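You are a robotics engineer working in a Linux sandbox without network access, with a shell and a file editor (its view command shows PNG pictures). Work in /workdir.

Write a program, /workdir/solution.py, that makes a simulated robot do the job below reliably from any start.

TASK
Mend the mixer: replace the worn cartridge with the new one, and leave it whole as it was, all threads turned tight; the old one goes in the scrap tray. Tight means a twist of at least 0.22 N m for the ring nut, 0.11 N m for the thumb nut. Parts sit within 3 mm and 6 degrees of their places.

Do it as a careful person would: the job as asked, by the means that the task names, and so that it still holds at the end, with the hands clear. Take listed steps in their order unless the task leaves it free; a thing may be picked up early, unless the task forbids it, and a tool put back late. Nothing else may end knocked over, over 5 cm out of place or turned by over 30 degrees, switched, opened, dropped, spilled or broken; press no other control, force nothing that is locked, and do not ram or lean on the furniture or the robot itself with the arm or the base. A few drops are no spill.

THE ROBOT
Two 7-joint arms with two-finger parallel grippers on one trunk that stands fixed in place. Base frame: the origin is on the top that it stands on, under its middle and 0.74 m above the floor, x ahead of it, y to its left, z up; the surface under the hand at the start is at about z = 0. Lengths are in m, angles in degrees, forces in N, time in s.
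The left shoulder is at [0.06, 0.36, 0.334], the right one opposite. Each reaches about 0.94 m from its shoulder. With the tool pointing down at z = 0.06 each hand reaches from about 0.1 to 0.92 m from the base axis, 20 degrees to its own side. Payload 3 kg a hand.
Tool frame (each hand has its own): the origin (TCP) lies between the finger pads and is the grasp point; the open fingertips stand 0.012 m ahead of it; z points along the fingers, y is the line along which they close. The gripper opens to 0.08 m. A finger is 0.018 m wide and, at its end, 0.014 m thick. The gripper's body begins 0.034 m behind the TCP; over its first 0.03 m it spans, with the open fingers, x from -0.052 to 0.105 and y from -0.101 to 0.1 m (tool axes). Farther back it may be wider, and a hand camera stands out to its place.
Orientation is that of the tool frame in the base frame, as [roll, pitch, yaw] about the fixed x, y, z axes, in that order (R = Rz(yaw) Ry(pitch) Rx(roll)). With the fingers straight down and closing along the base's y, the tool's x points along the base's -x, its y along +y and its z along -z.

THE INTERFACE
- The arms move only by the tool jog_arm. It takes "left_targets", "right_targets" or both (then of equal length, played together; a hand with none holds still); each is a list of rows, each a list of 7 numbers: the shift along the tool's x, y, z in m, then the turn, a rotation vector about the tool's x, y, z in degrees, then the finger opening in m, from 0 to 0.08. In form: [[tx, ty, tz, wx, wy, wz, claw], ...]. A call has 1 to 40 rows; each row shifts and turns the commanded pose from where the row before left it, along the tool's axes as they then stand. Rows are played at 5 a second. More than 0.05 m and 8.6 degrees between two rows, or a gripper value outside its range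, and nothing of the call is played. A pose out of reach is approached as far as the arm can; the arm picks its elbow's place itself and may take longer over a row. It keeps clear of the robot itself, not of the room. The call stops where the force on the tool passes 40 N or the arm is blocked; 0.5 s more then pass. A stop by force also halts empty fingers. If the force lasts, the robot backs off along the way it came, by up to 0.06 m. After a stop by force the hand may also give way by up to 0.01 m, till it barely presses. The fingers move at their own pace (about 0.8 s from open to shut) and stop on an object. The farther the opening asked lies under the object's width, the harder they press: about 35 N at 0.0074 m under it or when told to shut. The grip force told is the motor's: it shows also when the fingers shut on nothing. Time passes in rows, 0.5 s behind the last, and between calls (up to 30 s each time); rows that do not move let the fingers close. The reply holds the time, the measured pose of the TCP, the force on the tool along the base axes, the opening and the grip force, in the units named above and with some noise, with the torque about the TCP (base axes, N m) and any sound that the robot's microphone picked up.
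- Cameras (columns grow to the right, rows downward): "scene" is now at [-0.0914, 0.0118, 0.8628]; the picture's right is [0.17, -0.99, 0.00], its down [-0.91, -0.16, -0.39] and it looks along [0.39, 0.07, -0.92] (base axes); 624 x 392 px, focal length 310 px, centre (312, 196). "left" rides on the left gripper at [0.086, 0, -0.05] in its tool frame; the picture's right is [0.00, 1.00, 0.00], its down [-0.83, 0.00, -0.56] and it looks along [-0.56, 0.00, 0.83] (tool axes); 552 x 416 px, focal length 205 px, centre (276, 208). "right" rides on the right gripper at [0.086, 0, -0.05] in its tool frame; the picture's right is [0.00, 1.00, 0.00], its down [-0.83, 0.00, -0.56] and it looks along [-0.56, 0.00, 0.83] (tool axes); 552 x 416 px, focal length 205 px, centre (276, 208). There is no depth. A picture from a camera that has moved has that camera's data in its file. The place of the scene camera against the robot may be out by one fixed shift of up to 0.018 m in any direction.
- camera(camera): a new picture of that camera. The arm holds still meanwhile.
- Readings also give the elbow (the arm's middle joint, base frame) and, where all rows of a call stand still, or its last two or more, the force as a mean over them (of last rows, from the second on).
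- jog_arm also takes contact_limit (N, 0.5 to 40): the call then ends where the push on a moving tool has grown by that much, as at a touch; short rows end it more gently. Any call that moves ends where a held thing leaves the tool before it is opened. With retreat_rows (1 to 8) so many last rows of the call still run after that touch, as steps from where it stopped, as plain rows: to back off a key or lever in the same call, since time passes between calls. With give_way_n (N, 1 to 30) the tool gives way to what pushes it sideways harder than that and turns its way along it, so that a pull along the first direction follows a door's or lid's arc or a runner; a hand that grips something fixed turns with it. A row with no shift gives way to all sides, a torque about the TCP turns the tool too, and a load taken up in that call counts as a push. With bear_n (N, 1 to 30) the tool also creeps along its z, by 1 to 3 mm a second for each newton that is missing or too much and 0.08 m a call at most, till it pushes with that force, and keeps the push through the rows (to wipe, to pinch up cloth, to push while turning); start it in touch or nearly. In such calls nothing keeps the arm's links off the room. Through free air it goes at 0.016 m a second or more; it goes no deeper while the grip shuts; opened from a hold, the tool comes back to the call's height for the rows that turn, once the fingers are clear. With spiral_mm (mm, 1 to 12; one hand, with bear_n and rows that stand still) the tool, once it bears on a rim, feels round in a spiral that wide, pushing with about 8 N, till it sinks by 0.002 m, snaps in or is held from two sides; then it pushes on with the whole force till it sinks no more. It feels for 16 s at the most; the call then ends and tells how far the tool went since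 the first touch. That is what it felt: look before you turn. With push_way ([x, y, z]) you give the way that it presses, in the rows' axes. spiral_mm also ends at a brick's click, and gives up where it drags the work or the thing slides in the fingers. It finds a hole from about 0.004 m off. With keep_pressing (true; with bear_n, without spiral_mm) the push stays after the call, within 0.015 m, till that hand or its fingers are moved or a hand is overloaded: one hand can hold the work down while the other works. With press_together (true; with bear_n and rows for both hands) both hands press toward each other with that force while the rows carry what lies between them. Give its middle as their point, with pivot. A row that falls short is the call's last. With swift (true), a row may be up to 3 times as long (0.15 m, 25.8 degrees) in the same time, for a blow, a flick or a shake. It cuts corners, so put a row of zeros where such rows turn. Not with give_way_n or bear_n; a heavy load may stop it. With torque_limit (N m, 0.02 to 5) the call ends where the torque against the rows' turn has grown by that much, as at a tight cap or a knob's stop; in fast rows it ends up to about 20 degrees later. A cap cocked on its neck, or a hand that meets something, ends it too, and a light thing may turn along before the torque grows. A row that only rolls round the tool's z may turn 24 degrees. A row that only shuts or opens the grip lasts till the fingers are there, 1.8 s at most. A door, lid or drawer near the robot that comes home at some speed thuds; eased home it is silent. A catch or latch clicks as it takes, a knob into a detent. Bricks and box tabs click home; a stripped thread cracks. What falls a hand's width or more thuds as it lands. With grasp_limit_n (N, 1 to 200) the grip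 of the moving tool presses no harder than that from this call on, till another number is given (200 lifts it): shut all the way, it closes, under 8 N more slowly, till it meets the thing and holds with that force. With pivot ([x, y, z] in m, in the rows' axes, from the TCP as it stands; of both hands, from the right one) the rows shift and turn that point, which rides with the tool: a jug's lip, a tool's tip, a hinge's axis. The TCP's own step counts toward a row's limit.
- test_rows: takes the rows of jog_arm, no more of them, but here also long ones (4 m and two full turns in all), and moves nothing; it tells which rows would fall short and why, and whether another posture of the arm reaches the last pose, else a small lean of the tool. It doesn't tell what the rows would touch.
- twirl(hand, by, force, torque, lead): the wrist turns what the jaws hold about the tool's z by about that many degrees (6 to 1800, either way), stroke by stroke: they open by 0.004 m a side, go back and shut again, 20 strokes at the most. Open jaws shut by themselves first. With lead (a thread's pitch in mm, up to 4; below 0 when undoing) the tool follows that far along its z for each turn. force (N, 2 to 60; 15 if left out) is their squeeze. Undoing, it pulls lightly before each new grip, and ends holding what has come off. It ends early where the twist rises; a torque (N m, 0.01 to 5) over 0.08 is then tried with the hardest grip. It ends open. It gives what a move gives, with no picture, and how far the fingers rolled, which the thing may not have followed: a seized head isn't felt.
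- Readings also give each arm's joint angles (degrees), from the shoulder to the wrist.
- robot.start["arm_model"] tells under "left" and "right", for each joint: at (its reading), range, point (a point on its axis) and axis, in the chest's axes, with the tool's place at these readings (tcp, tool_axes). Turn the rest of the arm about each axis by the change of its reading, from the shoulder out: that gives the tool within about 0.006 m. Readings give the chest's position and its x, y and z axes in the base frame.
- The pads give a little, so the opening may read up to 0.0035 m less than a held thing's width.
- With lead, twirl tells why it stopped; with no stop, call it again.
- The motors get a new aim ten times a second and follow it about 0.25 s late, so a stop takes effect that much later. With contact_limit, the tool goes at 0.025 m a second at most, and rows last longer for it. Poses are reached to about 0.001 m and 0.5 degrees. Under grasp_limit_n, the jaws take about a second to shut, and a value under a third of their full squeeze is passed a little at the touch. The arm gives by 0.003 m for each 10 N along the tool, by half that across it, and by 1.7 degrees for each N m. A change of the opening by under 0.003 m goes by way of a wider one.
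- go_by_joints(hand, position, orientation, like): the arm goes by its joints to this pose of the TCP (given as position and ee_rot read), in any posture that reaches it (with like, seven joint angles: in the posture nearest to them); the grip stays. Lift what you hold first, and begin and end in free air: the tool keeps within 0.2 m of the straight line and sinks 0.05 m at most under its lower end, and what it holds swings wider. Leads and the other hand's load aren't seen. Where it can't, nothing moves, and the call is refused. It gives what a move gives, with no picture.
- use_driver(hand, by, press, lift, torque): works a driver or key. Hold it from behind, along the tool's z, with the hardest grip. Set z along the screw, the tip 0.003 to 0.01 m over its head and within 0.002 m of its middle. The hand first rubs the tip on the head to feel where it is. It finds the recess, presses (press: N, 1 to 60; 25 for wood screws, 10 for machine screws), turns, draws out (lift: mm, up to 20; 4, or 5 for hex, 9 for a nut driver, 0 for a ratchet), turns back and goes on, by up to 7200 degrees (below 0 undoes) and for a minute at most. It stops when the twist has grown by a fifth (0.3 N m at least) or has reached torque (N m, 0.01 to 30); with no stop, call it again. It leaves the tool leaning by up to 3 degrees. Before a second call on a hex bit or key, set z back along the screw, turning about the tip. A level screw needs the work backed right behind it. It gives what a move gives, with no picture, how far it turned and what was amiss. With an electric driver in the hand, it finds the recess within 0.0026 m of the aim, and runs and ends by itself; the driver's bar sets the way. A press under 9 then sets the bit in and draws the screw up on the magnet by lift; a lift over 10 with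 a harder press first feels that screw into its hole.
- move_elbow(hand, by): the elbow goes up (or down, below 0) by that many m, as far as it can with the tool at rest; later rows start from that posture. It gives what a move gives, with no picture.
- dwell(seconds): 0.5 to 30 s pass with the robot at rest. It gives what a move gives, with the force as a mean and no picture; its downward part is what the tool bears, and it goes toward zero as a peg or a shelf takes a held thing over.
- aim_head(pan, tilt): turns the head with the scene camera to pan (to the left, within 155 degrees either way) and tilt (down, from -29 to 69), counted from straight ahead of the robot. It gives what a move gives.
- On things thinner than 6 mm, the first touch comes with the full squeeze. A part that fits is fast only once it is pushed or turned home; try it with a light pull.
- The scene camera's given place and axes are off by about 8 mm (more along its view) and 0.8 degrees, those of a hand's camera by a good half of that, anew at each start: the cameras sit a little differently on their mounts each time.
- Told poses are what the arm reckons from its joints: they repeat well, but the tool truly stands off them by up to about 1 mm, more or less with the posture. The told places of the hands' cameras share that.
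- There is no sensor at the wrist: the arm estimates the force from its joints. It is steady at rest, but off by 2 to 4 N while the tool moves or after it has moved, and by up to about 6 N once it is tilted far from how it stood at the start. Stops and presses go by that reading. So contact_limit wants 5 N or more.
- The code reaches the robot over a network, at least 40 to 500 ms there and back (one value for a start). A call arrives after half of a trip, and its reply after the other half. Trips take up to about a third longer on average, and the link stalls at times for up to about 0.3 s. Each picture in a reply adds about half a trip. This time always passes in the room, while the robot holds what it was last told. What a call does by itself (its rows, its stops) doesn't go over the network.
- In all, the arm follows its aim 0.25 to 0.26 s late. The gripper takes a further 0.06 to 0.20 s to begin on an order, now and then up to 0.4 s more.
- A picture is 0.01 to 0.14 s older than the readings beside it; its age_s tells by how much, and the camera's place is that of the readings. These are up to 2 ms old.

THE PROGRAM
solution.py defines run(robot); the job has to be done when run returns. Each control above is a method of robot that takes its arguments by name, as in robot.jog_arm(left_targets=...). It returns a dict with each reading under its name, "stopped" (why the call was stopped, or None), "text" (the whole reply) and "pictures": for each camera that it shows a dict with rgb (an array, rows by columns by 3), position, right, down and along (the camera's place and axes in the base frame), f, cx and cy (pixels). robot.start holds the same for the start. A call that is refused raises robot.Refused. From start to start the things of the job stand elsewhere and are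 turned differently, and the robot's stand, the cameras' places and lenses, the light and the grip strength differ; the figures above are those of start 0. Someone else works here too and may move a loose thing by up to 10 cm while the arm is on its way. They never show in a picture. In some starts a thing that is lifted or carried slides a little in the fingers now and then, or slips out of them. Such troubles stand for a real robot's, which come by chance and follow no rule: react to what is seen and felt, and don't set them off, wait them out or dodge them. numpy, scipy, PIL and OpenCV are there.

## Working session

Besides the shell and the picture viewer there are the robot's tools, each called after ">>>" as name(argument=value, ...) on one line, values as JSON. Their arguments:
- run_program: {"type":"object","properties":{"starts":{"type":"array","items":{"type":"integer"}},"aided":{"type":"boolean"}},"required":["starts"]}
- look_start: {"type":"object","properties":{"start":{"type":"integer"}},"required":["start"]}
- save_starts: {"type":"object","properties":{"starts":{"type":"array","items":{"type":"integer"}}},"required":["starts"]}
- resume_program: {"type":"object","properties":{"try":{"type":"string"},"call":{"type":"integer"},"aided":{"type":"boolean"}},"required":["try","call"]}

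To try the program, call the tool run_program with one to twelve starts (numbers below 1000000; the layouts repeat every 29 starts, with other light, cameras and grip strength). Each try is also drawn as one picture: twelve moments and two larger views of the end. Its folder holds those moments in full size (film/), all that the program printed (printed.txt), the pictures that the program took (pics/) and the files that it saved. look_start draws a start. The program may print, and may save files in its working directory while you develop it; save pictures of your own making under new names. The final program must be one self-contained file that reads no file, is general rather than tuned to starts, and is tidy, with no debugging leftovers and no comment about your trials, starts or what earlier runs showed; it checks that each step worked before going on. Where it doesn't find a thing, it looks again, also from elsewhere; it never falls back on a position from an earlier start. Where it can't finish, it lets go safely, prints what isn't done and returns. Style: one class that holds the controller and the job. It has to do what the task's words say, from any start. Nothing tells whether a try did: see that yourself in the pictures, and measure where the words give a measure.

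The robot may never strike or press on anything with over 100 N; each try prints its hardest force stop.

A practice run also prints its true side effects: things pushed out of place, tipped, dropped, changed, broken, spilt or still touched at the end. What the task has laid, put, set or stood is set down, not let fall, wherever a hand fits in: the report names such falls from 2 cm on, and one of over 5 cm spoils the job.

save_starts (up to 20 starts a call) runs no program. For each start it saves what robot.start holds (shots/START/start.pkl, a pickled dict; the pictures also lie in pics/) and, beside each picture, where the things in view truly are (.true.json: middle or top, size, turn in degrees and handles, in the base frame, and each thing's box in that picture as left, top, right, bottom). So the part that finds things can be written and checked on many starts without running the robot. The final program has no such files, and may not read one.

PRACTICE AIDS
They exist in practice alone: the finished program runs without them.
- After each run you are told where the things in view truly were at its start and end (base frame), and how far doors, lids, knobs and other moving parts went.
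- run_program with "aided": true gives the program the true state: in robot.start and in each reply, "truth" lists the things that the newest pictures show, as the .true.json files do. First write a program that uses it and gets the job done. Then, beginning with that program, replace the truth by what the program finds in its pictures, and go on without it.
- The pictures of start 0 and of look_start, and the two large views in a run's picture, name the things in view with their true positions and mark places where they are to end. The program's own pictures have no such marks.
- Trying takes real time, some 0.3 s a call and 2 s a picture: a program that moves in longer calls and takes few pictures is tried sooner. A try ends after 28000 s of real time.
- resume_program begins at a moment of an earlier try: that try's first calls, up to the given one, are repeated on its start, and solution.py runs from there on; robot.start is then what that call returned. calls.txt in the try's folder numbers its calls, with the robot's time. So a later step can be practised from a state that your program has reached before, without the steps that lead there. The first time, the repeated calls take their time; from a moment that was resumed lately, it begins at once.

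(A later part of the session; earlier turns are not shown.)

```bash
cd /workdir/dev; cat job1.py
```

```text
# For each part: the height of its foot when seated, its width, and how far above its foot it is held.
SEAT = {NUT: 0.165, HANDLE: 0.143, DOME: 0.105, RING: 0.1075, WORN: 0.094, NEW: 0.094}
WIDTH = {NUT: 0.0245, HANDLE: 0.0425, DOME: 0.047, RING: 0.04, WORN: 0.008, NEW: 0.008}
HOLD = {NUT: 0.0145, HANDLE: 0.0145, DOME: 0.0355, RING: 0.028, WORN: 0.056, NEW: 0.056}
# For each thread: its pitch in mm, the squeeze, and the twist that it is turned to. Each takes three turns.
THREADS = {NUT: (1.0, 20, 0.22), RING: (1.5, 25, 0.36)}
# The score from which a thing counts as found.
SURE = {NUT: 0.4, HANDLE: 0.33, DOME: 0.34, RING: 0.3, WORN: 0.23, NEW: 0.22, TRAY: 0.45}
STEM_TOP, SOCKET_TOP = 0.173, 0.117
LEVER = 0.024  # the width of the handle's lever
SLACKS = (0.022, 0.009)  # how much wider than a part the fingers open: in the open, and where room is short
LOWEST = 0.1402  # with the TCP any lower, the palm meets the cartridge's stem
CEILING = 0.45  # the hand goes over nothing higher
SHOULDER, MIDWAY = np.array([[0.06, -0.36, 0], [0.4, -0.08, 0]])
CAMERA, GAZE = np.array([[0.086, 0, -0.05], [-0.47, 0, 0.88]])  # GAZE: the middle of its view clear of the fingers
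WALL = 0.42  # the wall stands so far behind the mixer
TILTS = (0, -15, 15, -30, 30, 50)  # those with which the hand can still reach the table
MARGINS = np.array([0, 0.003, 0.007, 0.014, 0.025])
CELL, CORNER, CELLS = 0.0025, np.array([-0.2, -0.8]), (480, 640)
GROUND = CORNER + CELL * (np.dstack(np.indices(CELLS)) + 0.5)
# Pillars (x, y to both sides, radius, height) that stand for the head's post and the arms' bases.
ROBOT = ((0, 0, 0.055, 0.13), (-0.04, 0, 0.05, 1), (0.06, 0.36, 0.08, 1), (-0.02, 0.36, 0.085, 0.14), (0.02, 0.31, 0.055, 0.02))
PILLARS = [np.array([radius * spin(Z, angle)[:, 0] + [x, side * y, z] for angle in range(0, 360, 20)
                     for z in np.linspace(0, min(height, 0.3), 8)]) for x, y, radius, height in ROBOT for side in (-1, 1)]
OVERVIEW = np.array([[0.3, -0.1, 0.36, 0, 0], [0.3, 0.1, 0.36, 0, 0], [0.22, 0.05, 0.36, 180, 0],
                     [0.42, 0.15, 0.36, 180, 0], [0.4, -0.1, 0.36, 90, 0], [0.22, 0.15, 0.36, 0, 0]])
TRIES = 6
HEAD = np.vstack([moved(SHAPES[name], p=SEAT[name] * Z) for name in (HANDLE, NUT)])
MIXER = np.vstack([HEAD, SHAPES[PLATE], SHAPES[SPOUT]])


def box(xs, ys, zs, pitch=0.01):
    """Points on the faces of a box."""
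    points = np.array(list(itertools.product(*(np.linspace(a, b, int(abs(b - a) / pitch) + 2) for a, b in (xs, ys, zs)))))
    return points[((points == points.min(0)) | (points == points.max(0))).any(1)]


PALM = np.vstack([box((-0.032, 0.032), (-0.101, 0.101), (-0.034, -0.1)),
                  box((-0.053, 0.06), (-0.045, 0.045), (-0.045, -0.1)),
                  box((0.06, 0.105), (-0.045, 0.045), (-0.055, -0.1)),
                  box((-0.05, 0.05), (-0.05, 0.05), (-0.1, -0.26), 0.02)])
FINGER = np.vstack([box((-0.009, 0.009), (0, 0.014), (0.012, -0.01), 0.005),
                    box((-0.011, 0.011), (0.005, 0.032), (-0.01, -0.034))])
WRIST = box((-0.06, 0.06), (-0.06, 0.06), (-0.07, -0.06), 0.02)


# A pose of the hand is (x, y, z, yaw, tilt). At yaw 0 its camera is on the side of -x; tilt raises the camera.
def frame(pose):
    return spin(Z, pose[3]) @ np.diag([-1, 1, -1]) @ spin(Y, pose[4])


def raised(pose, by):
    return np.add(pose, [0, 0, by, 0, 0])


def fingers(opening):
    return [(FINGER + opening / 2 * Y) * [1, side, 1] for side in (-1, 1)]


def wrapped(degrees):
    return (degrees + 180) % 360 - 180


def heading(vector):
    return np.degrees(np.arctan2(vector[1], vector[0]))


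def lean(R):
    return np.degrees(np.arccos(np.clip(R[2, 2], -1, 1)))


def apart(a, b):
    return np.hypot(a[0] - b[0], a[1] - b[1])


def windings(place, yaws):
    """Those yaws, give or take a full turn, that the wrist can take at this place."""
    return [yaw + turn for yaw in yaws for turn in (-360, 0, 360) if -95 < yaw + turn - heading(place - SHOULDER) < 185]


def strain(pose):
    """How far the wrist is outside the ring round the shoulder in which the arm moves freely."""
    return max(abs(apart(pose[:3] - 0.21 * frame(pose)[:, 2], SHOULDER) - 0.53) - 0.2, 0)


def cells(points):
    return tuple(np.clip((points[:, :2] - CORNER) / CELL, 0, np.subtract(CELLS, 1)).astype(int).T)


def points(name, R, p):
    return SHAPES[name][SHAPES[name][:, 12] != DULL, :3] @ R.T + p


def middle(name, R, p):
    return points(name, R, p).mean(0)


def flipped(name, R):
    return name == HANDLE and lean(R) > 150


def rests(name):
    """The ways in which a thing can lie on the table."""
    if name in (TRAY, LEAFLET):
        return [spin(Z, yaw) for yaw in (range(0, 180, 8) if name == TRAY else range(-40, 41, 2))]
    if name == HANDLE:
        sides = [LEVEL, spin(X, 180), spin(Y, -6) @ spin(X, 90), spin(Y, -6) @ spin(X, -90)]
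        return [spin(Z, yaw) @ side for side in sides for yaw in range(0, 360, 10)]
    lying = [spin(Z, yaw) @ spin(Y, 90) for yaw in range(0, 360, 15)]
    return [LEVEL] + lying + [spin(X, 180)] * (name not in (WORN, NEW))


def leanings(name):
    """The ways in which a part can lie with one side up on another thing."""
    return [R @ spin(axis, angle) for R in rests(name) for axis in (X, Y) for angle in (-20, 20) if abs(R[2] @ axis) < 0.5]


class Mender:
    """Replaces the mixer's cartridge with the right arm. A step that fails raises RuntimeError and is tried again."""

    def __init__(self, robot):
        self.robot, self.now = robot, robot.start
        self.claw = self.opening = 0.08  # the opening now asked for, and the one that frees the part at hand
        self.mount = np.zeros(7)  # correction to the told place of the hand's camera
        self.axis, self.yaw = None, 0.0  # where the mixer stands
        self.things = {}  # name: (R, p) of all that is not in the hand
        self.unsure = set()  # things whose pose is only a guess
        self.misses = []  # places where the thing now sought was looked or felt for in vain
        self.shoves = []  # places toward which it has been pushed
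        self.held, self.grip, self.gap = None, None, 0.0  # the part in the hand, its (R, p) in the tool's frame
        self.fixed = np.zeros(CELLS, np.float32)
        self.relief = None
        self.heard = ''

    # The arm

    def call(self, control, **arguments):
        """Works a control and returns why it stopped, or ''."""
        try:
            self.now = getattr(self.robot, control)(**arguments)
        except self.robot.Refused as refusal:
            raise RuntimeError(f'{control} was refused: {refusal}')
        stop = self.now['stopped'] or ''
        self.heard += str(self.now.get('heard') or '')
        if self.held and ('left the tool' in stop or self.now['right_finger_gap'] < self.gap / 2):
            name = self.forget()
            self.things[name] = LEVEL, self.tool()[1] * [1, 1, 0]
            self.unsure.add(name)
            self.call('dwell', seconds=2)
            raise RuntimeError(f'the {name} slipped out of the fingers')
        return stop

    def tool(self):
        R = Rotation.from_euler('xyz', self.now['right_ee_rot'], degrees=True).as_matrix()
        return R, np.array(self.now['right_position'])

    def pose(self):
        R, p = self.tool()
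        rough = heading(p - SHOULDER) - self.now['right_joint angles'][6]
        return np.r_[p, rough + wrapped(heading(R[:, 1]) - 90 - rough), np.degrees(np.arctan2(R[2, 0], -R[2, 2]))]

    def rows(self, way, step=0.03, swing=8):
        (R, p), rows = self.tool(), []
        for pose in way:
            shift, turn = pose[:3] - p, Rotation.from_matrix(R.T @ frame(pose)).as_rotvec(degrees=True)
            count = int(max(np.linalg.norm(shift) / step, np.linalg.norm(turn) / swing)) + 1
            rows += [np.r_[spin(turn, -i / count) @ R.T @ shift, turn] / count for i in range(count)]
            R, p = frame(pose), pose[:3]
        return rows

    def targets(self, rows):
        return [[*map(float, row), self.claw] for row in rows]

    def play(self, rows, **limits):
        for first in range(0, len(rows), 40):
            stop = self.call('jog_arm', right_targets=self.targets(rows[first:first + 40]), **limits)
            if stop:
                return stop
        return ''

    def jaws(self, opening):
        self.claw = float(opening)
        self.play([np.zeros(6)])

    def rise(self, to, step=0.03, **limits):
        """Moves straight up or down to that height and returns why it stopped, or ''."""
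        R, p = self.tool()
        count = int(abs(to - p[2]) / step) + 1
        return self.play([np.r_[R[2] * (to - p[2]) / count, 0, 0, 0]] * count, **limits)

    def follow(self, way):
        """Goes through free air along these poses and trims the hand onto the last."""
        still = [np.zeros(6)] * 2
        stop = self.play(self.rows(way) + still)
        for _ in range(2):
            error = np.sum(self.rows(way[-1:]), 0)
            if stop or np.abs(error[:3]).max() < 0.0005 and np.abs(error[3:]).max() < 0.4:
                break
            stop = self.play([0.8 * row for row in self.rows(way[-1:])] + still[1:])
        if stop or np.linalg.norm(self.tool()[1] - way[-1][:3]) > 0.004:
            raise RuntimeError(f'the hand did not arrive: {stop or "it fell short"}')

    def reaches(self, way):
        way = way[::-(len(way) // 38 + 1)][::-1]
        try:
            reply = self.robot.test_rows(right_targets=self.targets(self.rows(way, 4, 180)))
        except self.robot.Refused:
            return False
        return 'every row is in reach' in reply['text']

    # The room

    def chart(self, things, *clouds):
        """Maps the heights of the things and of any further points, widened by each of the margins."""
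        heights = np.zeros(CELLS, np.float32)
        cloud = np.vstack([points(name, *pose) for name, pose in things.items()] + list(clouds))
        np.maximum.at(heights, cells(cloud), cloud[:, 2])
        heights = np.maximum(cv2.morphologyEx(heights, cv2.MORPH_CLOSE, np.ones((9, 9))), self.fixed)
        self.relief = []
        for margin in MARGINS:
            disc = cv2.getStructuringElement(cv2.MORPH_ELLIPSE, (2 * round(margin / CELL) + 1,) * 2)
            self.relief.append(cv2.dilate(heights + np.minimum(heights / 5, float(margin)), disc))
        self.relief = np.array(self.relief)

    def others(self, name):
        return {other: pose for other, pose in self.things.items() if other != name}

    def wall_off(self, where, height):
        self.fixed[where] = np.maximum(self.fixed[where], height)

    def floor(self, places):
        """The height of the table, plate or tray under the places; NaN where nothing can lie."""
        heights = self.relief[0][cells(places)]
        return np.where((self.fixed[cells(places)] > 0) | (places[:, 0] < -0.1), np.nan, heights * (heights < 0.015))

    def outline(self, opening):
        """Points on the hand and its load, in the tool's frame."""
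        return np.vstack([PALM, *fingers(opening)] + ([points(self.held, *self.grip)[::3]] if self.held else []))

    def sunk(self, pose, outline):
        """How far the hand in this pose would have to rise to clear the chart, for each of the margins."""
        R, p = frame(pose), pose[:3]
        inward = unit(R[:, :2] @ R[:, :2].T @ unit((SHOULDER - p) * [1, 1, 0]))
        cloud = np.vstack([outline @ R.T, WRIST + 0.088 * inward - 0.21 * R[:, 2]]) + p
        return (self.relief[(slice(None), *cells(cloud))] - cloud[:, 2]).max(1)

    def clearance(self, pose, outline):
        return MARGINS[self.sunk(pose, outline) <= 0].max(initial=0)

    def route(self, stops, cruise):
        """Poses that lead through the stops, rising over what is in the way; None if that is too high."""
        line = [self.pose()]
        for stop in stops:
            change = stop - line[-1]
            count = int(max(np.hypot(*change[:2]) / 0.028, np.hypot(*change[3:]) / 7.8)) + 1
            line += list(np.linspace(line[-1], stop, count + 1)[1:])
        outline = self.outline(max(self.claw, self.now['right_finger_gap']))
        need = np.array([np.maximum(pose[2] + self.sunk(pose, outline) + 0.014, cruise) for pose in line])
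        if need[1:, 0].max() > CEILING:
            return None
        need = np.where(need < CEILING, need, cruise).max(1)
        need = np.maximum(need[:-1], need[1:])
        climb, descent = np.maximum.accumulate(np.r_[line[0][2], need]), np.maximum.accumulate(np.r_[line[-1][2], need[::-1]])
        way = [line[0]]
        for a, b, level in zip(line, line[1:], np.minimum(climb[1:], descent[:0:-1])):
            way += [raised(a, level - a[2])] * int(abs(level - way[-1][2]) > 1e-4) + [raised(b, level - b[2])]
        return way[1:] + [line[-1]]

    def approach(self, goals, short=0.0):
        """Goes to that much above the first of the goals that is in reach, and returns its number, or None."""
        self.chart(self.things)
        failed = []
        for number, goal in enumerate(goals):
            if failed.count(tuple(goal[3:])) > 1 or len(failed) > 40:
                continue
            above = raised(goal, short)
            detour = [np.r_[MIDWAY, self.pose()[3:]], np.r_[MIDWAY, goal[3:]]]
            for stops, cruise in (([above], 0.12), ([above], 0.05), (detour + [above], 0.12)):
                way = self.route(stops, cruise)
                if way and self.reaches(way + [goal]):
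                    self.follow(way)
                    return number
            failed.append(tuple(goal[3:]))
        return None

    def travel(self, goals, short=0.0):
        number = self.approach(goals, short)
        if number is None:
            raise RuntimeError('the hand finds no way there')
        return goals[number]
```

```bash
cd /workdir/dev; cat job2.py
```

```text
    # The eye

    def look(self):
        picture = self.robot.camera(camera='right')['pictures']['right']
        R, p = self.tool()
        hand = fingers(self.now['right_finger_gap']) + ([points(self.held, *self.grip)] if self.held else [])
        return {**remounted(analyse(picture), self.mount), 'hand': [piece @ R.T + p for piece in hand]}

    def uncluttered(self, view, name):
        known = {other: points(other, *pose) for other, pose in self.others(name).items() if other not in self.unsure}
        outlines = [known.pop(flat) for flat in (PLATE, TRAY) if flat in known]
        return masked(view, view['hand'] + PILLARS + list(known.values()), outlines)

    def hidden(self, eye, point):
        ray = np.linspace(eye, point, 80)[:-2]
        return (self.relief[0][cells(ray)] > ray[:, 2] + 0.002).any()

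    def look_at(self, name, point, height, yaw, earlier=()):
        """Looks down at the point from about that height and yaw, where nothing hides it, unlike the earlier views."""
        self.chart(self.others(name))
        distance = apart(point, SHOULDER)
        place = point + unit((point - SHOULDER) * [1, 1, 0]) * (np.clip(distance, 0.38, 0.74) - distance)
        outline, stands = self.outline(self.claw), []
        yaws = windings(place, self.yaw + np.arange(0, 360, 30))
        for turn, (back, tilt) in itertools.product(yaws, ((0, 0), (0.06, 0), (0, -20), (0.1, -20))):
            pose = np.r_[place[:2] - back * spin(Z, turn)[:2, 0], height, turn, tilt]
            pose = raised(pose, max(self.sunk(pose, outline)[-1] + 0.014, 0))
            eye = pose[:3] + frame(pose) @ CAMERA
            askew = max(0.91 - unit(point - eye) @ frame(pose) @ GAZE, 0)
            effort = abs(wrapped(turn - yaw)) / 1000 + back + pose[2] - tilt / 300 + 5 * strain(pose)
            again = any(np.linalg.norm(view['eye'] - eye) < 0.05 for view in earlier)
            stands.append((effort + 3 * askew + self.hidden(eye, point) + again, pose))
        self.approach([pose for _, pose in sorted(stands, key=lambda stand: stand[0]) if pose[2] < CEILING])
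        return self.look()

    def on_mixer(self, p):
        return apart(p, self.axis) < 0.02 and p[2] > 0.06

    def worth(self, name, hit):
        """The score of a hit, scaled so that 1 counts as found; on the mixer much of a part is hidden."""
        return hit[0] / SURE[name] * (1.3 if self.on_mixer(hit[2]) else 1)

    def promise(self, name, hit):
        """The worth of a hit, less for each time that the thing was missed there."""
        return self.worth(name, hit) * 0.7 ** sum(apart(middle(name, *hit[1:]), place) < 0.03 for place in self.misses)

    def miss(self, name):
        self.unsure.add(name)
        self.misses.append(middle(name, *self.things[name]))

    def sighting(self, name, view):
        return refine([view], SHAPES[name], *self.things[name], 0.005, turns=[Z] * (name in (HANDLE, TRAY)))

    def glimpsed(self, name, view):
        return self.worth(name, self.sighting(name, view)) > 0.6

    def recheck(self, name, view, worth=0.7):
        """Whether the thing shows where it is thought to be; its pose is then corrected."""
        hit = self.sighting(name, view)
        if self.worth(name, hit) > worth:
            self.things[name] = hit[1:]
        return self.worth(name, hit) > worth

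    def refresh(self, view):
        """Follows the loose things that someone has moved; returns whether there was one."""
        self.chart(self.things)
        changed = False
        for name, (R, p) in list(self.things.items()):
            top = np.r_[middle(name, R, p)[:2], points(name, R, p)[:, 2].max()]
            if name not in SURE or name in self.unsure or self.on_mixer(p) or lean(R) > 8:
                continue
            if not shows(view, top) or self.hidden(view['eye'], top) or self.glimpsed(name, view):
                continue
            level = [T for T in rests(name) if lean(T) < 1]
            hits = search(self.uncluttered(view, name), SHAPES[name], level, top, 0.12, self.floor)
            if hits and self.worth(name, hits[0]) > 0.9:
                self.things[name], changed = hits[0][1:], True
        return changed

    def candidates(self, name, view, centre, reach, ways=rests):
        """Poses in which the thing may show, on the table or on the mixer: best first."""
        self.chart(self.others(name))
        hits = search(self.uncluttered(view, name), SHAPES[name], ways(name), centre, reach, self.floor, keep=12)
        if name in SEAT and apart(centre, self.axis) < reach and shows(view, self.axis + 0.14 * Z):
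            places = self.axis + np.arange(SEAT[name], 0.18, 0.002)[:, None] * Z
            _, R, p = ranked(sweep(view, SHAPES[name], R, places) for R in rests(name) if lean(R) < 1)[0]
            hits.append(refine([view], SHAPES[name], R, p, 0.003, LEVEL, LEVEL))
        return sorted(hits, key=lambda hit: -self.promise(name, hit))

    def examine(self, name, R, p):
        """Looks closely and returns whether two views agree that the thing is there; its pose is then noted."""
        self.things[name], centre, mounted = (R, p), middle(name, R, p), self.on_mixer(p)
        views, hits = [], []
        for turn in (0, 120, 120):
            view = self.look_at(name, centre, 0.21 if name == TRAY or mounted else 0.11, self.pose()[3] + turn, views)
            for ways in (rests, leanings)[:1 + (name in SEAT)]:
                found = self.candidates(name, view, centre, 0.03, ways)
                hits += [hit for hit in found if self.on_mixer(hit[2]) == mounted][:3]
            views.append(view if mounted else self.uncluttered(view, name))
            fits = [refine([other, views[-1]], SHAPES[name], *hit[1:], 0.004, LEVEL, LEVEL, 8)
                    for other in views[:-1] for hit in hits]
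            fits = [fit for fit in fits if self.worth(name, fit) > 1]
            if fits:
                break
        else:
            self.miss(name)
            return False
        _, R, p = ranked(fits)[0]
        if lean(R) < 6 and abs(p[2] - self.floor(p[None])[0]) < 0.003:
            _, R, p = refine(views, SHAPES[name], spin(Z, heading(R[:, 0])), np.r_[p[:2], self.floor(p[None])], 0.002)
        self.things[name] = R, p
        self.unsure.discard(name)
        return True

    def locate(self, name):
        """Finds a thing where it was, else round there, else anywhere on the table."""
        guess, yaw = middle(name, *self.things[name]) + 0.01 * Z, self.pose()[3]
        looks = [(guess, 0.22, 0, 0.16), (guess, 0.26, 180, 0.24)]
        table = [np.array([x, y, 0.02]) for x in (0.12, 0.38, 0.62) for y in (-0.5, -0.2, 0.1, 0.4)]
        looks += [(place, 0.3, turn, 0.22) for turn in (0, 150) for place in sorted(table, key=lambda q: apart(q, guess))]
        for centre, height, turn, reach in looks:
            view = self.look_at(name, centre, height, yaw + turn)
            if name not in self.unsure and self.recheck(name, view):
                self.refresh(view)
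                return
            self.unsure.add(name)
            for hit in self.candidates(name, view, centre, reach):
                if self.promise(name, hit) > 0.75 and self.examine(name, *hit[1:]):
                    return
        self.misses = []
        raise RuntimeError(f'the {name} is nowhere to be seen')

    def find_mixer(self, view):
        """Poses of the whole mixer under each thing that looks like its thumb nut."""
        near = np.array(list(itertools.product((-0.004, 0, 0.004), (-0.004, 0, 0.004), [-SEAT[NUT]])))
        shape, hits = MIXER[MIXER[:, 12] != CHROME], []
        for _, _, p in search(view, SHAPES[NUT], [LEVEL], 0.35 * X, 0.4, lambda places: 0 * places[:, 0] + SEAT[NUT], 5):
            _, R, p = ranked(sweep(view, shape, spin(Z, yaw), p + near) for yaw in range(0, 360, 6))[0]
            hits.append(refine([view], shape, R, p, 0.006, turns=[Z], swing=3))
        return hits

    def find(self, name, views, centre, reach):
        """The hit for a thing that the views agree on best."""
        self.chart(self.others(name))
        hits = [hit for view in views for hit in search(view, SHAPES[name], rests(name), centre, reach, self.floor, 5)[:2]]
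        support = [sum(refine([view], SHAPES[name], R, p, 0.008)[0] for view in views if shows(view, middle(name, R, p)))
                   for _, R, p in hits]
        return hits[int(np.argmax(support))] if hits else (0, LEVEL, centre)

    def place_mixer(self, axis, yaw):
        self.axis, self.yaw = np.r_[axis[:2], 0], yaw
        for name in (PLATE, BODY, SPOUT, WORN, RING, DOME, HANDLE, NUT):
            self.things[name] = spin(Z, yaw), self.axis + SEAT.get(name, 0) * Z

    def calibrate(self, views):
        """Finds the mixer's axis and the camera's true mount together, from views all round the mixer."""
        targets = ((HEAD, np.array([[0, 0.015, 0.17], [0, -0.015, 0.17], [-0.03, 0, 0.165], [0.01, 0, 0.175]]), 1.0),
                   (SHAPES[PLATE], np.array(list(itertools.product((-0.04, 0.04), (-0.05, 0.05), [0.012]))), 0.7))

        def errors(x, marks):
            placed = [(view, corners @ spin(Z, x[9]).T + [*x[7:9], 0], *rest) for view, corners, *rest in marks]
            misses = [weight * (project(remounted(view, x[:7]), corners) - pixels) for view, corners, pixels, weight in placed]
            return np.r_[np.ravel(misses), x[:7] / np.repeat([0.01, 0.02], [3, 4])]

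        x = np.r_[np.zeros(7), self.axis[:2], self.yaw]
        for span in (0.02, 0.005, 0.002, 0.002):
            marks = []
            for view, (shape, corners, weight) in itertools.product(views, targets):
                trial, edges = remounted(view, x[:7]), shape[shape[:, 12] < PLAIN]
                score, R, p = refine([trial], edges, spin(Z, x[9]), np.r_[x[7:9], 0], span, turns=[Z], swing=1.5)
                if score > 0.2:
                    marks.append((view, corners, project(trial, corners @ R.T + p), weight))
            x = least_squares(errors, x, loss='cauchy', f_scale=0.7, x_scale=[0.01] * 9 + [0.6], args=(marks,)).x
        if len(marks) < 9 or np.median(np.abs(errors(x, marks))) > 0.6:
            raise RuntimeError('the views of the mixer do not agree')
        self.mount = x[:7]
        self.place_mixer(x[7:9], x[9])

    def survey(self):
        """Finds the mixer, the leaflet behind it, the tray and the new cartridge."""
        self.mount, self.fixed[:], views, hits = np.zeros(7), 0, [], []
        for x, y, radius, height in ROBOT:
            self.wall_off(np.hypot(GROUND[..., 0] - x, np.abs(GROUND[..., 1]) - y) < radius, height)
        self.rise(0.36)
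        for stand in OVERVIEW:
            self.follow(list(np.linspace(self.pose(), stand, 4)[1:]))
            views.append(self.look())
            hits = ranked(hits + self.find_mixer(views[-1]))
            if len(views) >= 3 and hits and hits[0][0] > 0.22:
                break
        if not hits:
            raise RuntimeError('the mixer is nowhere to be seen')
        self.place_mixer(hits[0][2], heading(hits[0][1][:, 0]))
        self.things[LEAFLET] = self.find(LEAFLET, views, self.axis + 0.24 * X, 0.28)[1:]
        for turn, height in ((180, 0.27), (180, 0.21), (90, 0.21), (0, 0.21), (0, 0.27)):
            views.append(self.look_at(None, self.axis + 0.19 * Z, height, self.yaw + turn))
        self.calibrate(views)
        views = [remounted(view, self.mount) for view in views]
        R, p = self.things[LEAFLET] = self.find(LEAFLET, views, self.things[LEAFLET][1], 0.05)[1:]
        self.wall_off((np.abs((GROUND - p[:2]) @ R[:2, :2] - [0.2, 0]) < [0.16, 0.215]).all(2), 0.27)
        self.wall_off(GROUND[..., 0] > self.axis[0] + WALL, 1)
        for name in (TRAY, NEW):
            hit = self.find(name, [self.uncluttered(view, name) for view in views[:4]], 0.35 * X, 0.44)
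            self.things[name] = hit[1:]
            if self.worth(name, hit) < 0.75:
                self.locate(name)
```

```bash
cd /workdir/dev; cat job3.py
```

```text
    # The hand

    def width(self, name):
        return LEVER if flipped(name, self.things[name][0]) else WIDTH[name]

    def close_on(self, name):
        self.jaws(0)
        self.gap = self.now['right_finger_gap']
        if abs(self.gap - self.width(name)) > 0.003:
            self.miss(name)
            raise RuntimeError(f'the fingers did not meet the {name}')
        (R, p), (T, q) = self.tool(), self.things.pop(name)
        self.held, self.grip, self.misses, self.shoves = name, (R.T @ T, R.T @ (q - p) * [1, 0, 1]), [], []

    def load(self):
        """The pose of the part in the hand."""
        R, p = self.tool()
        return R @ self.grip[0], p + R @ self.grip[1]

    def forget(self):
        """Notes that the part is no longer in the hand, and returns its name."""
        name, self.things[self.held], self.held = self.held, self.load(), None
        return name

    def open_for(self, name, slack=SLACKS[0]):
        self.opening = self.width(name) + slack
        self.jaws(self.opening)

    def feel_down(self, to, force, beyond=0.0):
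        """Lowers the hand gently to that height, or so much beyond it, and returns how far above it it came to bear."""
        for _ in range(2):
            self.rise(to - beyond, 0.0015 if beyond else 0.0025, contact_limit=force)
            if self.tool()[1][2] < to + 0.003:
                break
        return self.tool()[1][2] - to

    def reach_for(self, name, pose):
        """Lowers the open hand round the part."""
        if self.feel_down(pose[2], 8) > 0.004:
            self.unsure.add(name)
            raise RuntimeError(f'something is in the way of the {name}')
        if not self.now['stopped']:
            self.follow([pose])

    def holds(self, name):
        """Ways to hold a loose part: (cost, pose, the tilt to set it down with, or None if it is then fit for use)."""
        R, p = self.things[name]
        along = heading(R[:, 0] if name == HANDLE else R[:, 2])
        if flipped(name, R):
            for yaw in windings(p, [along]):
                yield 1, np.r_[p + R @ [-0.055, 0, 0.012], yaw, -30], 85
        if name == HANDLE and lean(R) > 30:
            return
        yaws = (along, along + 180) if name == HANDLE or 8 < lean(R) < 172 else range(0, 360, 10)
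        stem = name in (WORN, NEW)
        for yaw, tilt, out in itertools.product(windings(p, yaws), TILTS, (0, 0.012) if stem and lean(R) > 8 else [0]):
            pose = np.r_[p + (HOLD[name] + out) * R[:, 2], yaw, tilt]
            if tilt or lean(R) > 6:
                centre = pose[:3] if stem else p + SHAPES[name][:, 2].max() / 2 * R[:, 2]
                pose[:3] = centre - 0.006 * frame(pose)[:, 2]
            x, _, z = frame([0, 0, 0, yaw, 0]).T @ R[:, 2]
            needed = wrapped(180 - heading([z, x])) if lean(R) < 140 else 90 if tilt < 0 else -90
            then = np.clip(tilt + needed, min(TILTS), max(TILTS))
            if name == WORN or tilt == 0 and lean(R) < 6:
                yield 0, pose, None
            else:
                yield (1, pose, then) if abs(tilt + needed - then) < 15 else (2, pose, tilt)

    def grips(self, name):
        """The holds for which there is room, best first: (pose, slack, the tilt to set the part down with)."""
        self.chart(self.others(name))
        cloud, found = points(name, *self.things[name]), []
        outlines = {slack: self.outline(self.width(name) + slack) for slack in SLACKS}
        for (cost, pose, then), slack in itertools.product(self.holds(name), SLACKS):
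            lift = max(self.sunk(pose, outlines[slack])[1] + 0.002, 0)
            if lift < 0.008 and ((cloud - pose[:3]) @ frame(pose)[:, 2]).min() > -0.03:
                pose = raised(pose, lift)
                cost += 2 * strain(pose) - 4 * self.clearance(pose, outlines[slack]) - 5 * slack + abs(pose[4]) / 500
                found.append((cost + abs(pose[3] - self.yaw) / 1e4, pose, slack, then))
        return [way[1:] for way in sorted(found, key=lambda way: way[0])]

    def crowding(self, places):
        """How unfit the places are for a part: far from the arm's best reach, near low things or near tall ones."""
        rooms = [CELL * cv2.distanceTransform(np.uint8(self.relief[0] < height), cv2.DIST_L2, 5) for height in (0.008, 0.05)]
        low, tall = (room[cells(places)] for room in rooms)
        off = np.abs(apart(places.T, SHOULDER) - 0.48)
        return np.maximum(0.3 * off, 2 * off - 0.36) - np.minimum(low, 0.1) - np.minimum(tall, 0.13) / 2

    def lanes(self, name):
        """For each direction in which a loose part can slide: the direction, and (length, cost) for each length."""
        R, p = self.things[name]
        centre, cloud = middle(name, R, p), points(name, R, p)[::5]
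        core = np.vstack([centre + (cloud - centre) * share for share in (0.3, 0.7)])
        ways, lengths = [spin(Z, angle)[:, 0] for angle in range(0, 360, 15)], np.arange(0.02, 0.11, 0.02)
        ends = np.array([[centre + length * way for length in lengths] for way in ways])
        self.chart({other: pose for other, pose in self.others(name).items() if other != SPOUT})
        free = [[self.relief[0][cells(core + end - centre)].max() < cloud[:, 2].min() + 0.005 for end in row] for row in ends]
        self.chart(self.others(name))
        costs = self.crowding(ends.reshape(-1, 3)).reshape(len(ways), -1) + 0.1 * lengths
        costs += 0.03 * sum(apart(ends.T, place).T < 0.015 for place in self.shoves)
        for way, cost, clear in zip(ways, costs, np.cumprod(free, 1)):
            # Along its axis a lying part does not roll, and a handle that stands on its edge topples.
            cost -= (0.2 if name == HANDLE else 0.02) * abs(way @ R[:, 2])
            yield way, list(zip(lengths, cost))[:clear.sum()]

    def pushes(self, name):
        """Ways to push a loose part toward the open with shut fingers, best first: (pose, shift, the part's goal)."""
        R, p = self.things[name]
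        centre, cloud = middle(name, R, p), points(name, R, p)
        foot, top = cloud[:, 2].min(), cloud[:, 2].max()
        levels = [0.6 * top] if name == HANDLE and 45 < lean(R) < 135 else [foot + 0.004, foot + 0.014]
        outline, footprint, found = self.outline(0), cKDTree(cloud[:, :2]), []
        for (way, lane), level in itertools.product(self.lanes(name), levels):
            met = cloud[(cloud[:, 2] > level + 0.003) & (np.abs((cloud - centre) @ np.cross(Z, way)) < 0.012)]
            for yaw, tilt in itertools.product(windings(p, range(0, 360, 30)) * (len(met) > 0), TILTS):
                pose = np.r_[centre[:2], level, yaw, tilt]
                hand = outline @ frame(pose).T
                pose[:3] -= np.r_[0.012 * frame(pose)[:2, 2], hand[:, 2].min()]
                palm, tips = (piece[piece[:, 2] + pose[2] < top + 0.004] for piece in np.split(hand, [len(PALM)]))
                if not len(tips):
                    continue
                pose[:3] += ((met @ way).min() - ((tips + pose[:3]) @ way).max() - 0.006) * way
                if self.sunk(pose, outline)[1] > -0.002 or (footprint.query(palm[:, :2] + pose[:2])[0] < 0.012).any():
                    continue
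                for length, cost in lane:
                    shift = np.r_[(length + 0.006) * way, 0, 0]
                    if self.sunk(pose + shift, outline)[1] > -0.002:
                        break
                    found.append((cost + strain(pose) + level + abs(tilt) / 5000, pose, shift, centre + length * way))
        return [way[1:] for way in sorted(found, key=lambda way: way[0])]

    def shove(self, name):
        self.jaws(0)
        ways = self.pushes(name)
        number = self.approach([way[0] for way in ways], 0.05)
        if number is None:
            self.miss(name)
            raise RuntimeError(f'the {name} lies out of reach')
        pose, shift, goal = ways[number]
        self.shoves.append(goal)
        if self.feel_down(pose[2], 6) < 0.004:
            self.play(self.rows([pose + shift], 0.005), contact_limit=10)
            self.play(self.rows([self.pose() - 0.004 * unit(shift)]))
        self.rise(pose[2] + 0.05)
        self.open_for(name)
        self.unsure.add(name)
        self.locate(name)

    def pick(self, name):
        """Takes a loose part up; returns the tilt to set it down with, or None if it is fit for use."""
        self.open_for(name)
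        for _ in range(5):
            ways, (R, p) = self.grips(name), self.things[name]
            short = max(points(name, R, p)[:, 2].max() - HOLD[name] + 0.035, 0.045)
            number = self.approach([way[0] for way in ways], short)
            if number is not None:
                break
            self.shove(name)
        else:
            raise RuntimeError(f'there is no room to take the {name}')
        pose, slack, then = ways[number]
        if not self.recheck(name, self.look(), 1 if then is None else 0.8):
            self.miss(name)
            raise RuntimeError(f'the {name} is no longer where it was')
        T, q = self.things[name]
        pose = np.r_[q + T @ R.T @ (pose[:3] - p), pose[3] + heading((T @ R.T)[:, 0]), pose[4]]
        self.open_for(name, slack)
        self.follow([raised(pose, short)])
        self.reach_for(name, pose)
        self.close_on(name)
        self.rise(pose[2] + 0.04)
        return then

    def parking(self):
        """Open places on the table, each with its cost."""
        self.chart(self.things, points(WORN, *self.things[TRAY]))
        places = np.array(list(itertools.product(np.arange(0.18, 0.6, 0.03), np.arange(-0.36, 0.3, 0.03), [0])))
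        places = places[np.abs(apart(places.T, SHOULDER) - 0.54) < 0.16]
        return list(zip(self.crowding(places) + 0.25 * apart(places.T, self.axis), places))

    def spots(self, tilt):
        """Poses in which to set the held part down, best first: the worn cartridge in the tray, others on the table."""
        if self.held == WORN:
            self.chart(self.things)
            R, p = self.things[TRAY]
            offsets = itertools.product((-0.03, -0.015, 0, 0.015, 0.03), repeat=2)
            places, tilts = [(0.5 * np.hypot(x, y), p + R @ [x, y, 0.005]) for x, y in offsets], TILTS
        else:
            places, tilts = self.parking(), [tilt]
        outline, now, found = self.outline(WIDTH[self.held] + SLACKS[0]), self.pose(), []
        for (cost, place), slant in itertools.product(places, tilts):
            height = place[2] + 0.001 - (outline @ frame([0, 0, 0, 0, slant])[2]).min()
            for yaw in windings(place, range(0, 360, 30)):
                pose = np.r_[place[:2], height, yaw, slant]
                room = self.clearance(pose, outline)
                effort = 2 * strain(pose) + abs(slant - now[4]) / 330 + abs(yaw - now[3]) / 1e4
                found += [(cost + effort - 4 * room, pose)] * int(room > 0)
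        return [pose for _, pose in sorted(found, key=lambda spot: spot[0])]

    def set_down(self, tilt=0):
        name = self.held
        for _ in range(4):
            if name == WORN and TRAY in self.unsure:
                self.locate(TRAY)
            pose = self.travel(self.spots(tilt), 0.045)
            view = self.look()
            if name == WORN and not self.glimpsed(TRAY, view):
                self.unsure.add(TRAY)
            elif not self.refresh(view):
                break
        self.rise(pose[2] + 0.012)
        if self.feel_down(pose[2], 5, 0.01) > 0.009:
            raise RuntimeError(f'something is in the way under the {name}')
        R, p = self.things[self.forget()]
        self.rise(self.tool()[1][2] + 0.001)
        self.open_for(name)
        self.rise(pose[2] + 0.045)
        self.follow([raised(pose, 0.045)])
        self.things[name] = spin(Z, heading(R[:, 0])), np.r_[p[:2], 0.004 * (name == WORN)]
        if lean(R) > 6 or not self.recheck(name, self.look()):
            self.unsure.add(name)
            self.locate(name)

    # The mixer

    def over_mixer(self, height, yaw):
        return [np.r_[self.axis[:2], height, turn, 0] for turn in windings(self.axis, (yaw, yaw + 180))]

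    def twirl(self, **arguments):
        stop = self.call('twirl', hand='right', **arguments)
        self.claw = 0.0 if 'still held' in stop else min(self.now['right_finger_gap'], 0.08)
        return stop

    def take_off(self, name):
        R, p = self.things[name]
        self.open_for(name)
        height = max(p[2] + HOLD[name], LOWEST)
        goals = self.over_mixer(height, heading(R[:, 0]) if name == HANDLE else self.yaw)
        pose = self.travel(goals, 0.21 - height)
        self.follow([raised(pose, 0.008)])
        self.reach_for(name, pose)
        for _ in range(3 if name in THREADS else 0):
            if 'come off' in self.twirl(by=-840, force=30, lead=-THREADS[name][0]):
                break
            self.open_for(name)
            self.follow([np.r_[pose[:3], self.pose()[3:]]])
        self.things[name] = spin(Z, heading(R[:, 0])), self.tool()[1] - HOLD[name] * Z
        self.close_on(name)
        top = SOCKET_TOP if name in (WORN, NEW) else STEM_TOP
        if (self.rise(self.tool()[1][2] + 0.008, 0.002, contact_limit=12 if name in THREADS else 35)
                or self.rise(top + HOLD[name] + 0.018, 0.01)):
            self.miss(self.forget())
            raise RuntimeError(f'the {name} does not come off')

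    def put_on(self, name):
        """Lowers the held part onto the mixer until it is home, or rests on the start of its thread."""
        top = SOCKET_TOP if name == NEW else STEM_TOP
        goals = self.over_mixer(top + self.grip[1][2] + 0.012, self.yaw)
        if name == HANDLE:
            turn = heading(self.load()[0][:, 0]) - self.pose()[3]
            goals = [goal for goal in goals if abs(wrapped(goal[3] + turn - self.yaw)) < 90]
        pose = self.travel(goals)
        score, R, p = self.height_fit(name, self.look(), *self.load())
        if score < 0.12:
            raise RuntimeError(f'the {name} does not sit right in the fingers')
        home = self.tool()[1][2] - p[2] + SEAT[name] + (0.003 * THREADS[name][0] if name in THREADS else 0)
        if name == HANDLE:
            self.follow([pose + [0, 0, 0, wrapped(self.yaw - heading(R[:, 0])), 0]])
        self.heard = ''
        for slack in (0.0025, 0.0035, 0.0035, 0.0035):
            self.rise(home - 0.004, 0.003, contact_limit=7)
            if self.tool()[1][2] < home + slack or 'snap' in self.heard:
                break
            self.play([np.zeros(6)] * 5, bear_n=10, spiral_mm=3)
        else:
            raise RuntimeError(f'the {name} does not go home')
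        if name not in THREADS:
            self.rise(self.tool()[1][2] - 0.004, 0.002)
            self.rise(self.tool()[1][2] + 0.004)
        if name in (DOME, HANDLE) and 'snap' not in self.heard:
            raise RuntimeError(f'the {name} does not snap home')
        self.things[self.forget()] = spin(Z, self.yaw), self.axis + SEAT[name] * Z

    def tighten(self, name):
        """Runs the nut down its thread, then turns it in slow strokes until it has withstood the twist three times."""
        pitch, force, torque = THREADS[name]
        start = np.r_[self.axis[:2], max(SEAT[name] + HOLD[name], LOWEST), heading(self.axis - SHOULDER) + 45, 0]
        if name == RING:
            self.open_for(name)
            self.rise(LOWEST + 0.003 * pitch)
        self.twirl(by=900, force=force, torque=torque, lead=pitch)
        turned, withstood = self.now['fingers rolled'], 0
        for _ in range(24):
            self.open_for(name)
            self.follow([start])
            self.jaws(0)
            withstood += 'torque grew' in self.play([[0, 0, 0, 0, 0, 2]] * 40, torque_limit=torque)
            turned += start[3] - self.pose()[3]
            if withstood == 3:
                break
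        if withstood < 3 or turned < 900:
            raise RuntimeError(f'the {name} does not run home and get tight')

    def height_fit(self, name, view, R, p):
        return refine([view], SHAPES[name], R, p, 0.007, [view['axes'][:, 0], Z], [Z] * (name == HANDLE), 8)

    def seated(self, name):
        """Whether the part shows in its place on the mixer, from one side or another."""
        R, p = spin(Z, self.yaw), self.axis + SEAT[name] * Z
        for turn in (0, 90, 180):
            score, T, q = self.height_fit(name, self.look_at(None, self.axis + 0.19 * Z, 0.21, self.yaw + turn), R, p)
            if score > 0.17 and -0.005 < q[2] - p[2] < 0.0028 and abs(heading((T @ R.T)[:, 0])) < 4:
                return True
        return False

    # The job

    def in_tray(self):
        R, p = self.things[TRAY]
        return (np.abs((points(WORN, *self.things[WORN]) - p) @ R) < [0.062, 0.072, 0.09]).all()

    def remove(self, name):
        if name in self.unsure:
            self.locate(name)
        if self.on_mixer(self.things[name][1]):
            if name == WORN:
                self.locate(TRAY)
            self.take_off(name)
            self.set_down()

    def scrap(self):
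        for name in (TRAY, WORN):
            self.locate(name)
        if not self.in_tray():
            self.pick(WORN)
            self.set_down()
        if not self.in_tray():
            raise RuntimeError('the worn cartridge is not in the tray')

    def fetch(self, name):
        """Takes the part upright into the hand; one that lies otherwise is first turned over or brought nearer."""
        self.locate(name)
        for _ in range(5):
            if self.on_mixer(self.things[name][1]):
                return self.take_off(name)
            tilt = self.pick(name)
            if tilt is None:
                return None
            self.set_down(tilt)
        raise RuntimeError(f'the {name} does not stay upright')

    def install(self, name):
        self.fetch(name)
        self.put_on(name)
        self.unsure.add(name)
        if name in THREADS:
            self.tighten(name)
        self.open_for(name)
        if not self.seated(name):
            raise RuntimeError(f'the {name} is not in its place')
        self.unsure.discard(name)

    def free_hand(self):
        """Sets down what the hand holds, or lets go of what it has met."""
        if self.held:
            self.set_down(0 if lean(self.grip[0]) > 165 else self.pose()[4])
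        else:
            self.jaws(max(self.opening, self.claw))

    def insist(self, step, *arguments):
        self.misses, self.shoves = [], []
        for attempt in range(TRIES):
            try:
                if attempt:
                    self.free_hand()
                return step(*arguments)
            except RuntimeError as trouble:
                print(f'Trouble: {trouble}.')
        raise RuntimeError(f'{TRIES} attempts failed')

    def stow_left_arm(self):
        self.call('go_by_joints', hand='left', position=[0.36, 0.56, 0.52], orientation=[180, 0, 180],
                  like=[0, -30, -35, 125, -20, 85, -25])

    def withdraw(self):
        """Leaves the hand empty and well above the work."""
        try:
            self.free_hand()
            if self.axis is not None:
                self.travel(self.over_mixer(0.34, self.yaw))
        except RuntimeError as trouble:
            print(f'Trouble: {trouble}.')
            if self.held:
                self.forget()
                self.rise(0, 0.005, contact_limit=6)
            self.jaws(self.opening)
            self.rise(0.34)

    def run(self):
        steps = [('clear the left arm', self.stow_left_arm), ('find the things', self.survey)]
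        steps += [(f'take off the {name}', self.remove, name) for name in (NUT, HANDLE, DOME, RING, WORN)]
        steps += [(f'fit the {name}', self.install, name) for name in (NEW, RING, DOME, HANDLE, NUT)]
        steps += [('leave the worn cartridge in the tray', self.scrap)]
        try:
            while steps:
                self.insist(*steps[0][1:])
                steps.pop(0)
            print('The mixer is mended.')
        except RuntimeError as trouble:
            print(f'Giving up: {trouble}. Not done: {"; ".join(step[0] for step in steps)}.')
        self.withdraw()


def run(robot):
    Mender(robot).run()
```

```bash
cd /workdir; ls runs | wc -l; ls runs | tail -30 | tr '\n' ' '; echo; grep -l "slipped" runs/*/printed.txt | tr '\n' ' '; echo; cat dev/devtail.py; cat dev/x2.py; cat dev/x1.py; cat dev/rep.sh dev/tr.sh
```

```text
121
037_start1 037_start10 037_start11 037_start13 037_start14 037_start17 037_start2 037_start22 037_start4 037_start6 037_start7 037_start9 038_start29 038_start30 038_start31 038_start32 038_start33 038_start34 038_start35 038_start36 038_start37 038_start38 038_start39 038_start40 039_start0 039_start12 039_start15 039_start3 039_start5 039_start8 
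runs/036_start21/printed.txt runs/036_start23/printed.txt runs/037_start1/printed.txt runs/037_start10/printed.txt runs/037_start11/printed.txt runs/037_start13/printed.txt runs/037_start14/printed.txt runs/037_start17/printed.txt runs/037_start2/printed.txt runs/037_start22/printed.txt runs/037_start4/printed.txt runs/037_start6/printed.txt runs/037_start7/printed.txt runs/037_start9/printed.txt 


import builtins, pickle, time, traceback, functools
np.set_printoptions(precision=4, suppress=True, linewidth=200)
_log = open('log.txt', 'w')
def log(*a): builtins.print(*a, file=_log, flush=True)
def print(*a): log('PRINT', *a); builtins.print(*a) if not str(a[0]).startswith(('Trouble','DROP')) else 0
_TN = {NUT: 'thumb nut', HANDLE: 'mixer handle', DOME: 'dome cover', RING: 'ring nut', WORN: 'worn cartridge', NEW: 'new cartridge', TRAY: 'scrap', LEAFLET: 'leaflet'}
def _fmt(v):
    if isinstance(v, dict): return 'view'
    if isinstance(v, (list, tuple)):
        if len(v) == 3 and isinstance(v[1], np.ndarray) and v[1].shape == (3, 3): return '(%.2f lean %.0f %s)' % (v[0], lean(v[1]), v[2].round(4))
        return '[%d: %s]' % (len(v), ' '.join(_fmt(q) for q in v[:2]))
    if isinstance(v, np.ndarray): return 'lean %.0f' % lean(v) if v.shape == (3, 3) else str(v.round(4))
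    if isinstance(v, float): return '%.4f' % v
    return str(v)[:110]
class Dev(Mender):
    depth = 0; n = 0; truth = {}; label = ''
    def call(self, control, **a):
        try: return super().call(control, **a)
        finally:
            l = self.now; self.elbow = min(getattr(self, 'elbow', (9,)), (l['right_elbow'][2], *l['right_elbow'][:2])); self.calls = getattr(self, 'calls', 0) + 1
            for t in l.get('truth') or []: self.truth[t['name']] = t
            extra = {k: v for k, v in a.items() if k not in ('right_targets', 'hand', 'like')}
            if extra or l['stopped'] or l.get('heard'):
                t = self.truth.get(_TN.get(self.held)); rel = ''
                if t and l.get('truth'): rel = 'TRUE rel %s tilt %s yaw %s' % (((np.array(t['centre']) - self.tool()[1]) * 1000).round(1), t['tilt'], t['yaw'])
                log('  ' * self.depth + f"> {control} {extra} t={l['time_s']} {self.pose().round(4)} F={l['right_force']} gap={l['right_finger_gap']} {l.get('fingers rolled', '')} {rel} {l.get('heard') or ''} {(l['stopped'] or '').replace('the force on the tool changed by as much as was asked', 'TOUCH').split(';')[0][:140]}")
    def look(self):
        camera = self.robot.camera
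        def keep(**a):
            r = camera(**a); p = r['pictures']['right']; self.n += 1
            for t in r.get('truth') or []: self.truth[t['name']] = t
            d = {k: v for k, v in p.items() if k != 'rgb'}
            d.update(png=cv2.imencode('.png', p['rgb'][:, :, ::-1])[1], truth=r.get('truth'), held=self.held, read={k: v for k, v in self.now.items() if k not in ('pictures', 'text', 'truth')},
                     state={k: getattr(self, k) for k in ('mount', 'axis', 'yaw', 'things', 'unsure', 'held', 'grip', 'gap', 'claw', 'opening')})
            pickle.dump(d, open(f"v{self.n:03d}_{self.label}.pkl", 'wb')); log('  ' * self.depth + f'picture {self.n} at {self.pose().round(3)}')
            return r
        class Proxy:
            camera = staticmethod(keep)
        robot, self.robot = self.robot, Proxy
        try: return super().look()
        finally: self.robot = robot
    def reaches(self, way):
        ok = super().reaches(way)
        if not ok: log('  ' * self.depth + 'unreachable', way[-1].round(3))
        return ok
    def err(self, name):
        t = self.truth.get(_TN.get(name))
        if t is None or name not in self.things: return ''
        R, p = self.things[name]; P = points(name, R, p); c = p + R @ ((SHAPES[name][:, :3].min(0) + SHAPES[name][:, :3].max(0)) / 2)
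        return 'ERR %s tilt %s/%.0f' % (((c - np.array(t.get('centre', t.get('top')))) * 1000).round(1), t.get('tilt'), lean(R))
def _wrap(k):
    f = getattr(Mender, k)
    @functools.wraps(f)
    def g(self, *a, **kw):
        big = k in ('survey', 'remove', 'install', 'scrap', 'locate', 'examine', 'pick', 'set_down', 'take_off', 'put_on', 'tighten', 'seated', 'withdraw', 'shove')
        old = self.label
        if big:
            log('  ' * self.depth + k, *map(_fmt, a), 't=%s' % self.now['time_s']); self.depth += 1
            self.label = k.replace('_', '') + '_' + str(a[0] if a and isinstance(a[0], str) else self.held).replace(' ', '')
        t0 = time.process_time()
        try:
            r = f(self, *a, **kw)
            name = a[0] if a and isinstance(a[0], str) else None
            if k != 'recheck' or not r or len(a) > 2 and a[2] != 0.6 or len(a) == 2:
                log('  ' * self.depth + '=', k, *([] if big else map(_fmt, a)), '->', _fmt(r), self.err(name) if k in ('recheck', 'examine', 'locate') else '', 'cpu %.1f' % (time.process_time() - t0))
            return r
        finally:
            self.label = old
            if big: self.depth -= 1
    setattr(Dev, k, g)
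for _k in 'survey remove install scrap locate examine pick set_down take_off put_on tighten seated withdraw recheck refresh candidates find calibrate grips spots feel_down shove pushes approach'.split(): _wrap(_k)
_refine = refine
def refine(*a, **kw):
    r = _refine(*a, **kw)
    import sys
    if sys._getframe(1).f_code.co_name in ('height_fit',) or sys._getframe(2).f_code.co_name == 'recheck': log('        refine', _fmt(r), 'moved', ((r[2] - a[3]) * 1000).round(1), 'turn %.1f' % heading((r[1] @ a[2].T)[:, 0]))
    return r
def run(robot):
    j = Dev(robot)
    try: j.run()
    except Exception: print(traceback.format_exc())
    print('t', j.now['time_s'], 'pictures', j.n, 'lowest elbow', j.elbow, 'cpu %.0f' % time.process_time())

import random
class Torture(Dev):
    """Dev only: drops parts during carries, then recovers them."""
    armed = False
    def follow(self, way):
        if self.held and self.armed and len(way) > 3:
            self.armed = False
            rows = self.rows(way)[:38]; k = self.rng.randrange(max(len(rows) - 2, 1)); T = self.targets(rows[:k + 5] + [np.zeros(6)] * 2)
            for t in T[k:k + 3]: t[6] = min(self.gap + 0.008, 0.08)
            log('DROP', self.held, 'row', k, 'of', len(rows))
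            self.call('jog_arm', right_targets=T); self.jaws(0)
        return super().follow(way)
    def recover(self, name):
        if name == WORN: return self.scrap()
        self.fetch(name); self.set_down()
    def trial(self, name, outward):
        if name == WORN:
            self.insist(self.take_off, WORN) if self.on_mixer(self.things[WORN][1]) else self.insist(lambda: (self.locate(WORN), self.pick(WORN)))
            outward = True
        else: self.insist(self.fetch, name)
        try:
            self.armed = not outward
            self.travel(self.over_mixer(STEM_TOP + HOLD[name] + 0.015 - 0.056 * (name in (WORN, NEW)), self.yaw))
            self.armed = True
            self.set_down()
        except RuntimeError as e: log('PRINT dropped:', e)
        self.armed = False; t0 = self.now['time_s']; c0 = time.process_time()
        self.insist(self.locate, name)
        t = dict(self.truth.get(_TN[name], {})); e = self.err(name)
        try: self.insist(self.recover, name); ok = True
        except RuntimeError as ex: ok = False
        print('RESULT', name, 'landed', t.get('centre'), 'tilt', t.get('tilt'), 'OK' if ok else 'FAILED', 'in %.0f s cpu %.0f' % (self.now['time_s'] - t0, time.process_time() - c0), e)
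        return ok
    def run(self):
        self.rng = random.Random(int(self.robot.start['pictures']['scene']['rgb'].sum()))
        self.insist(self.stow_left_arm); self.insist(self.survey)
        for name in (NUT, HANDLE, DOME, RING): self.insist(self.remove, name)
        self.insist(self.locate, TRAY)
        names = [NEW, RING, DOME, HANDLE, NUT]; self.rng.shuffle(names)
        for name in [WORN] + names:
            log('TRIAL', name)
            try: self.trial(name, self.rng.random() < 0.5)
            except RuntimeError as e: print('RESULT', name, 'LOST', e)
            if self.held: self.forget(); self.jaws(0.06)
        self.withdraw()
def run(robot):
    j = Torture(robot)
    try: j.run()
    except Exception: print(traceback.format_exc())
    print('t', j.now['time_s'], 'pictures', j.n, 'lowest elbow', j.elbow, 'cpu %.0f' % time.process_time())

import random
_rows = Dev.rows
class Drop(Dev):
    """Dev only: lets parts fall during carries."""
    chance = 0.4; dropped = None
    def __init__(self, robot):
        super().__init__(robot); self.rng = random.Random(int(robot.start['pictures']['scene']['rgb'].sum())); self.count = {}; self.armed = False
    def follow(self, way):
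        if self.held and self.armed and len(way) > 3 and self.count.get(self.held, 0) < 1 and self.rng.random() < self.chance:
            self.count[self.held] = self.count.get(self.held, 0) + 1
            rows = self.rows(way)[:38]; k = self.rng.randrange(max(len(rows) - 3, 1)); T = self.targets(rows[:k + 5] + [np.zeros(6)] * 2)
            for t in T[k:k + 3]: t[6] = min(self.gap + 0.012, 0.08)
            log('DROP', self.held, 'row', k, 'of', len(rows)); print('DROP', self.held)
            self.call('jog_arm', right_targets=T); self.jaws(0)
        return super().follow(way)
    def take_off(self, name):
        self.armed = True
        return super().take_off(name)
def run(robot):
    j = Drop(robot)
    try: j.run()
    except Exception: print(traceback.format_exc())
    print('t', j.now['time_s'], 'pictures', j.n, 'lowest elbow', j.elbow, 'cpu %.0f' % time.process_time())
#!/bin/bash
# short report of a run
for d in /workdir/runs/$1_*; do echo "== $(basename $d): $(grep -h '^PRINT' $d/log.txt | sed 's/PRINT //' | cut -c1-150 | tr '\n' '|')"; done
#!/bin/bash
# tr.sh run part [lines]: compact trace of a trial
awk "/^TRIAL $2/{f=1} f&&/^DROP/{g=1} g{print} g&&/^PRINT RESULT/{exit}" /workdir/runs/$1/log.txt | grep -v "unreachable\|refine\|picture\|= approach .*[0-9] *cpu\|= refresh\|candidates\|feel_down\|= locate\|= shove\|^ *locate\|^ *shove\|^ *examine\|= spots\|contact_limit': 6" | sed 's/  */ /g; s/cpu.*//' | cut -c1-${4:-190} | head -${3:-30}
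```

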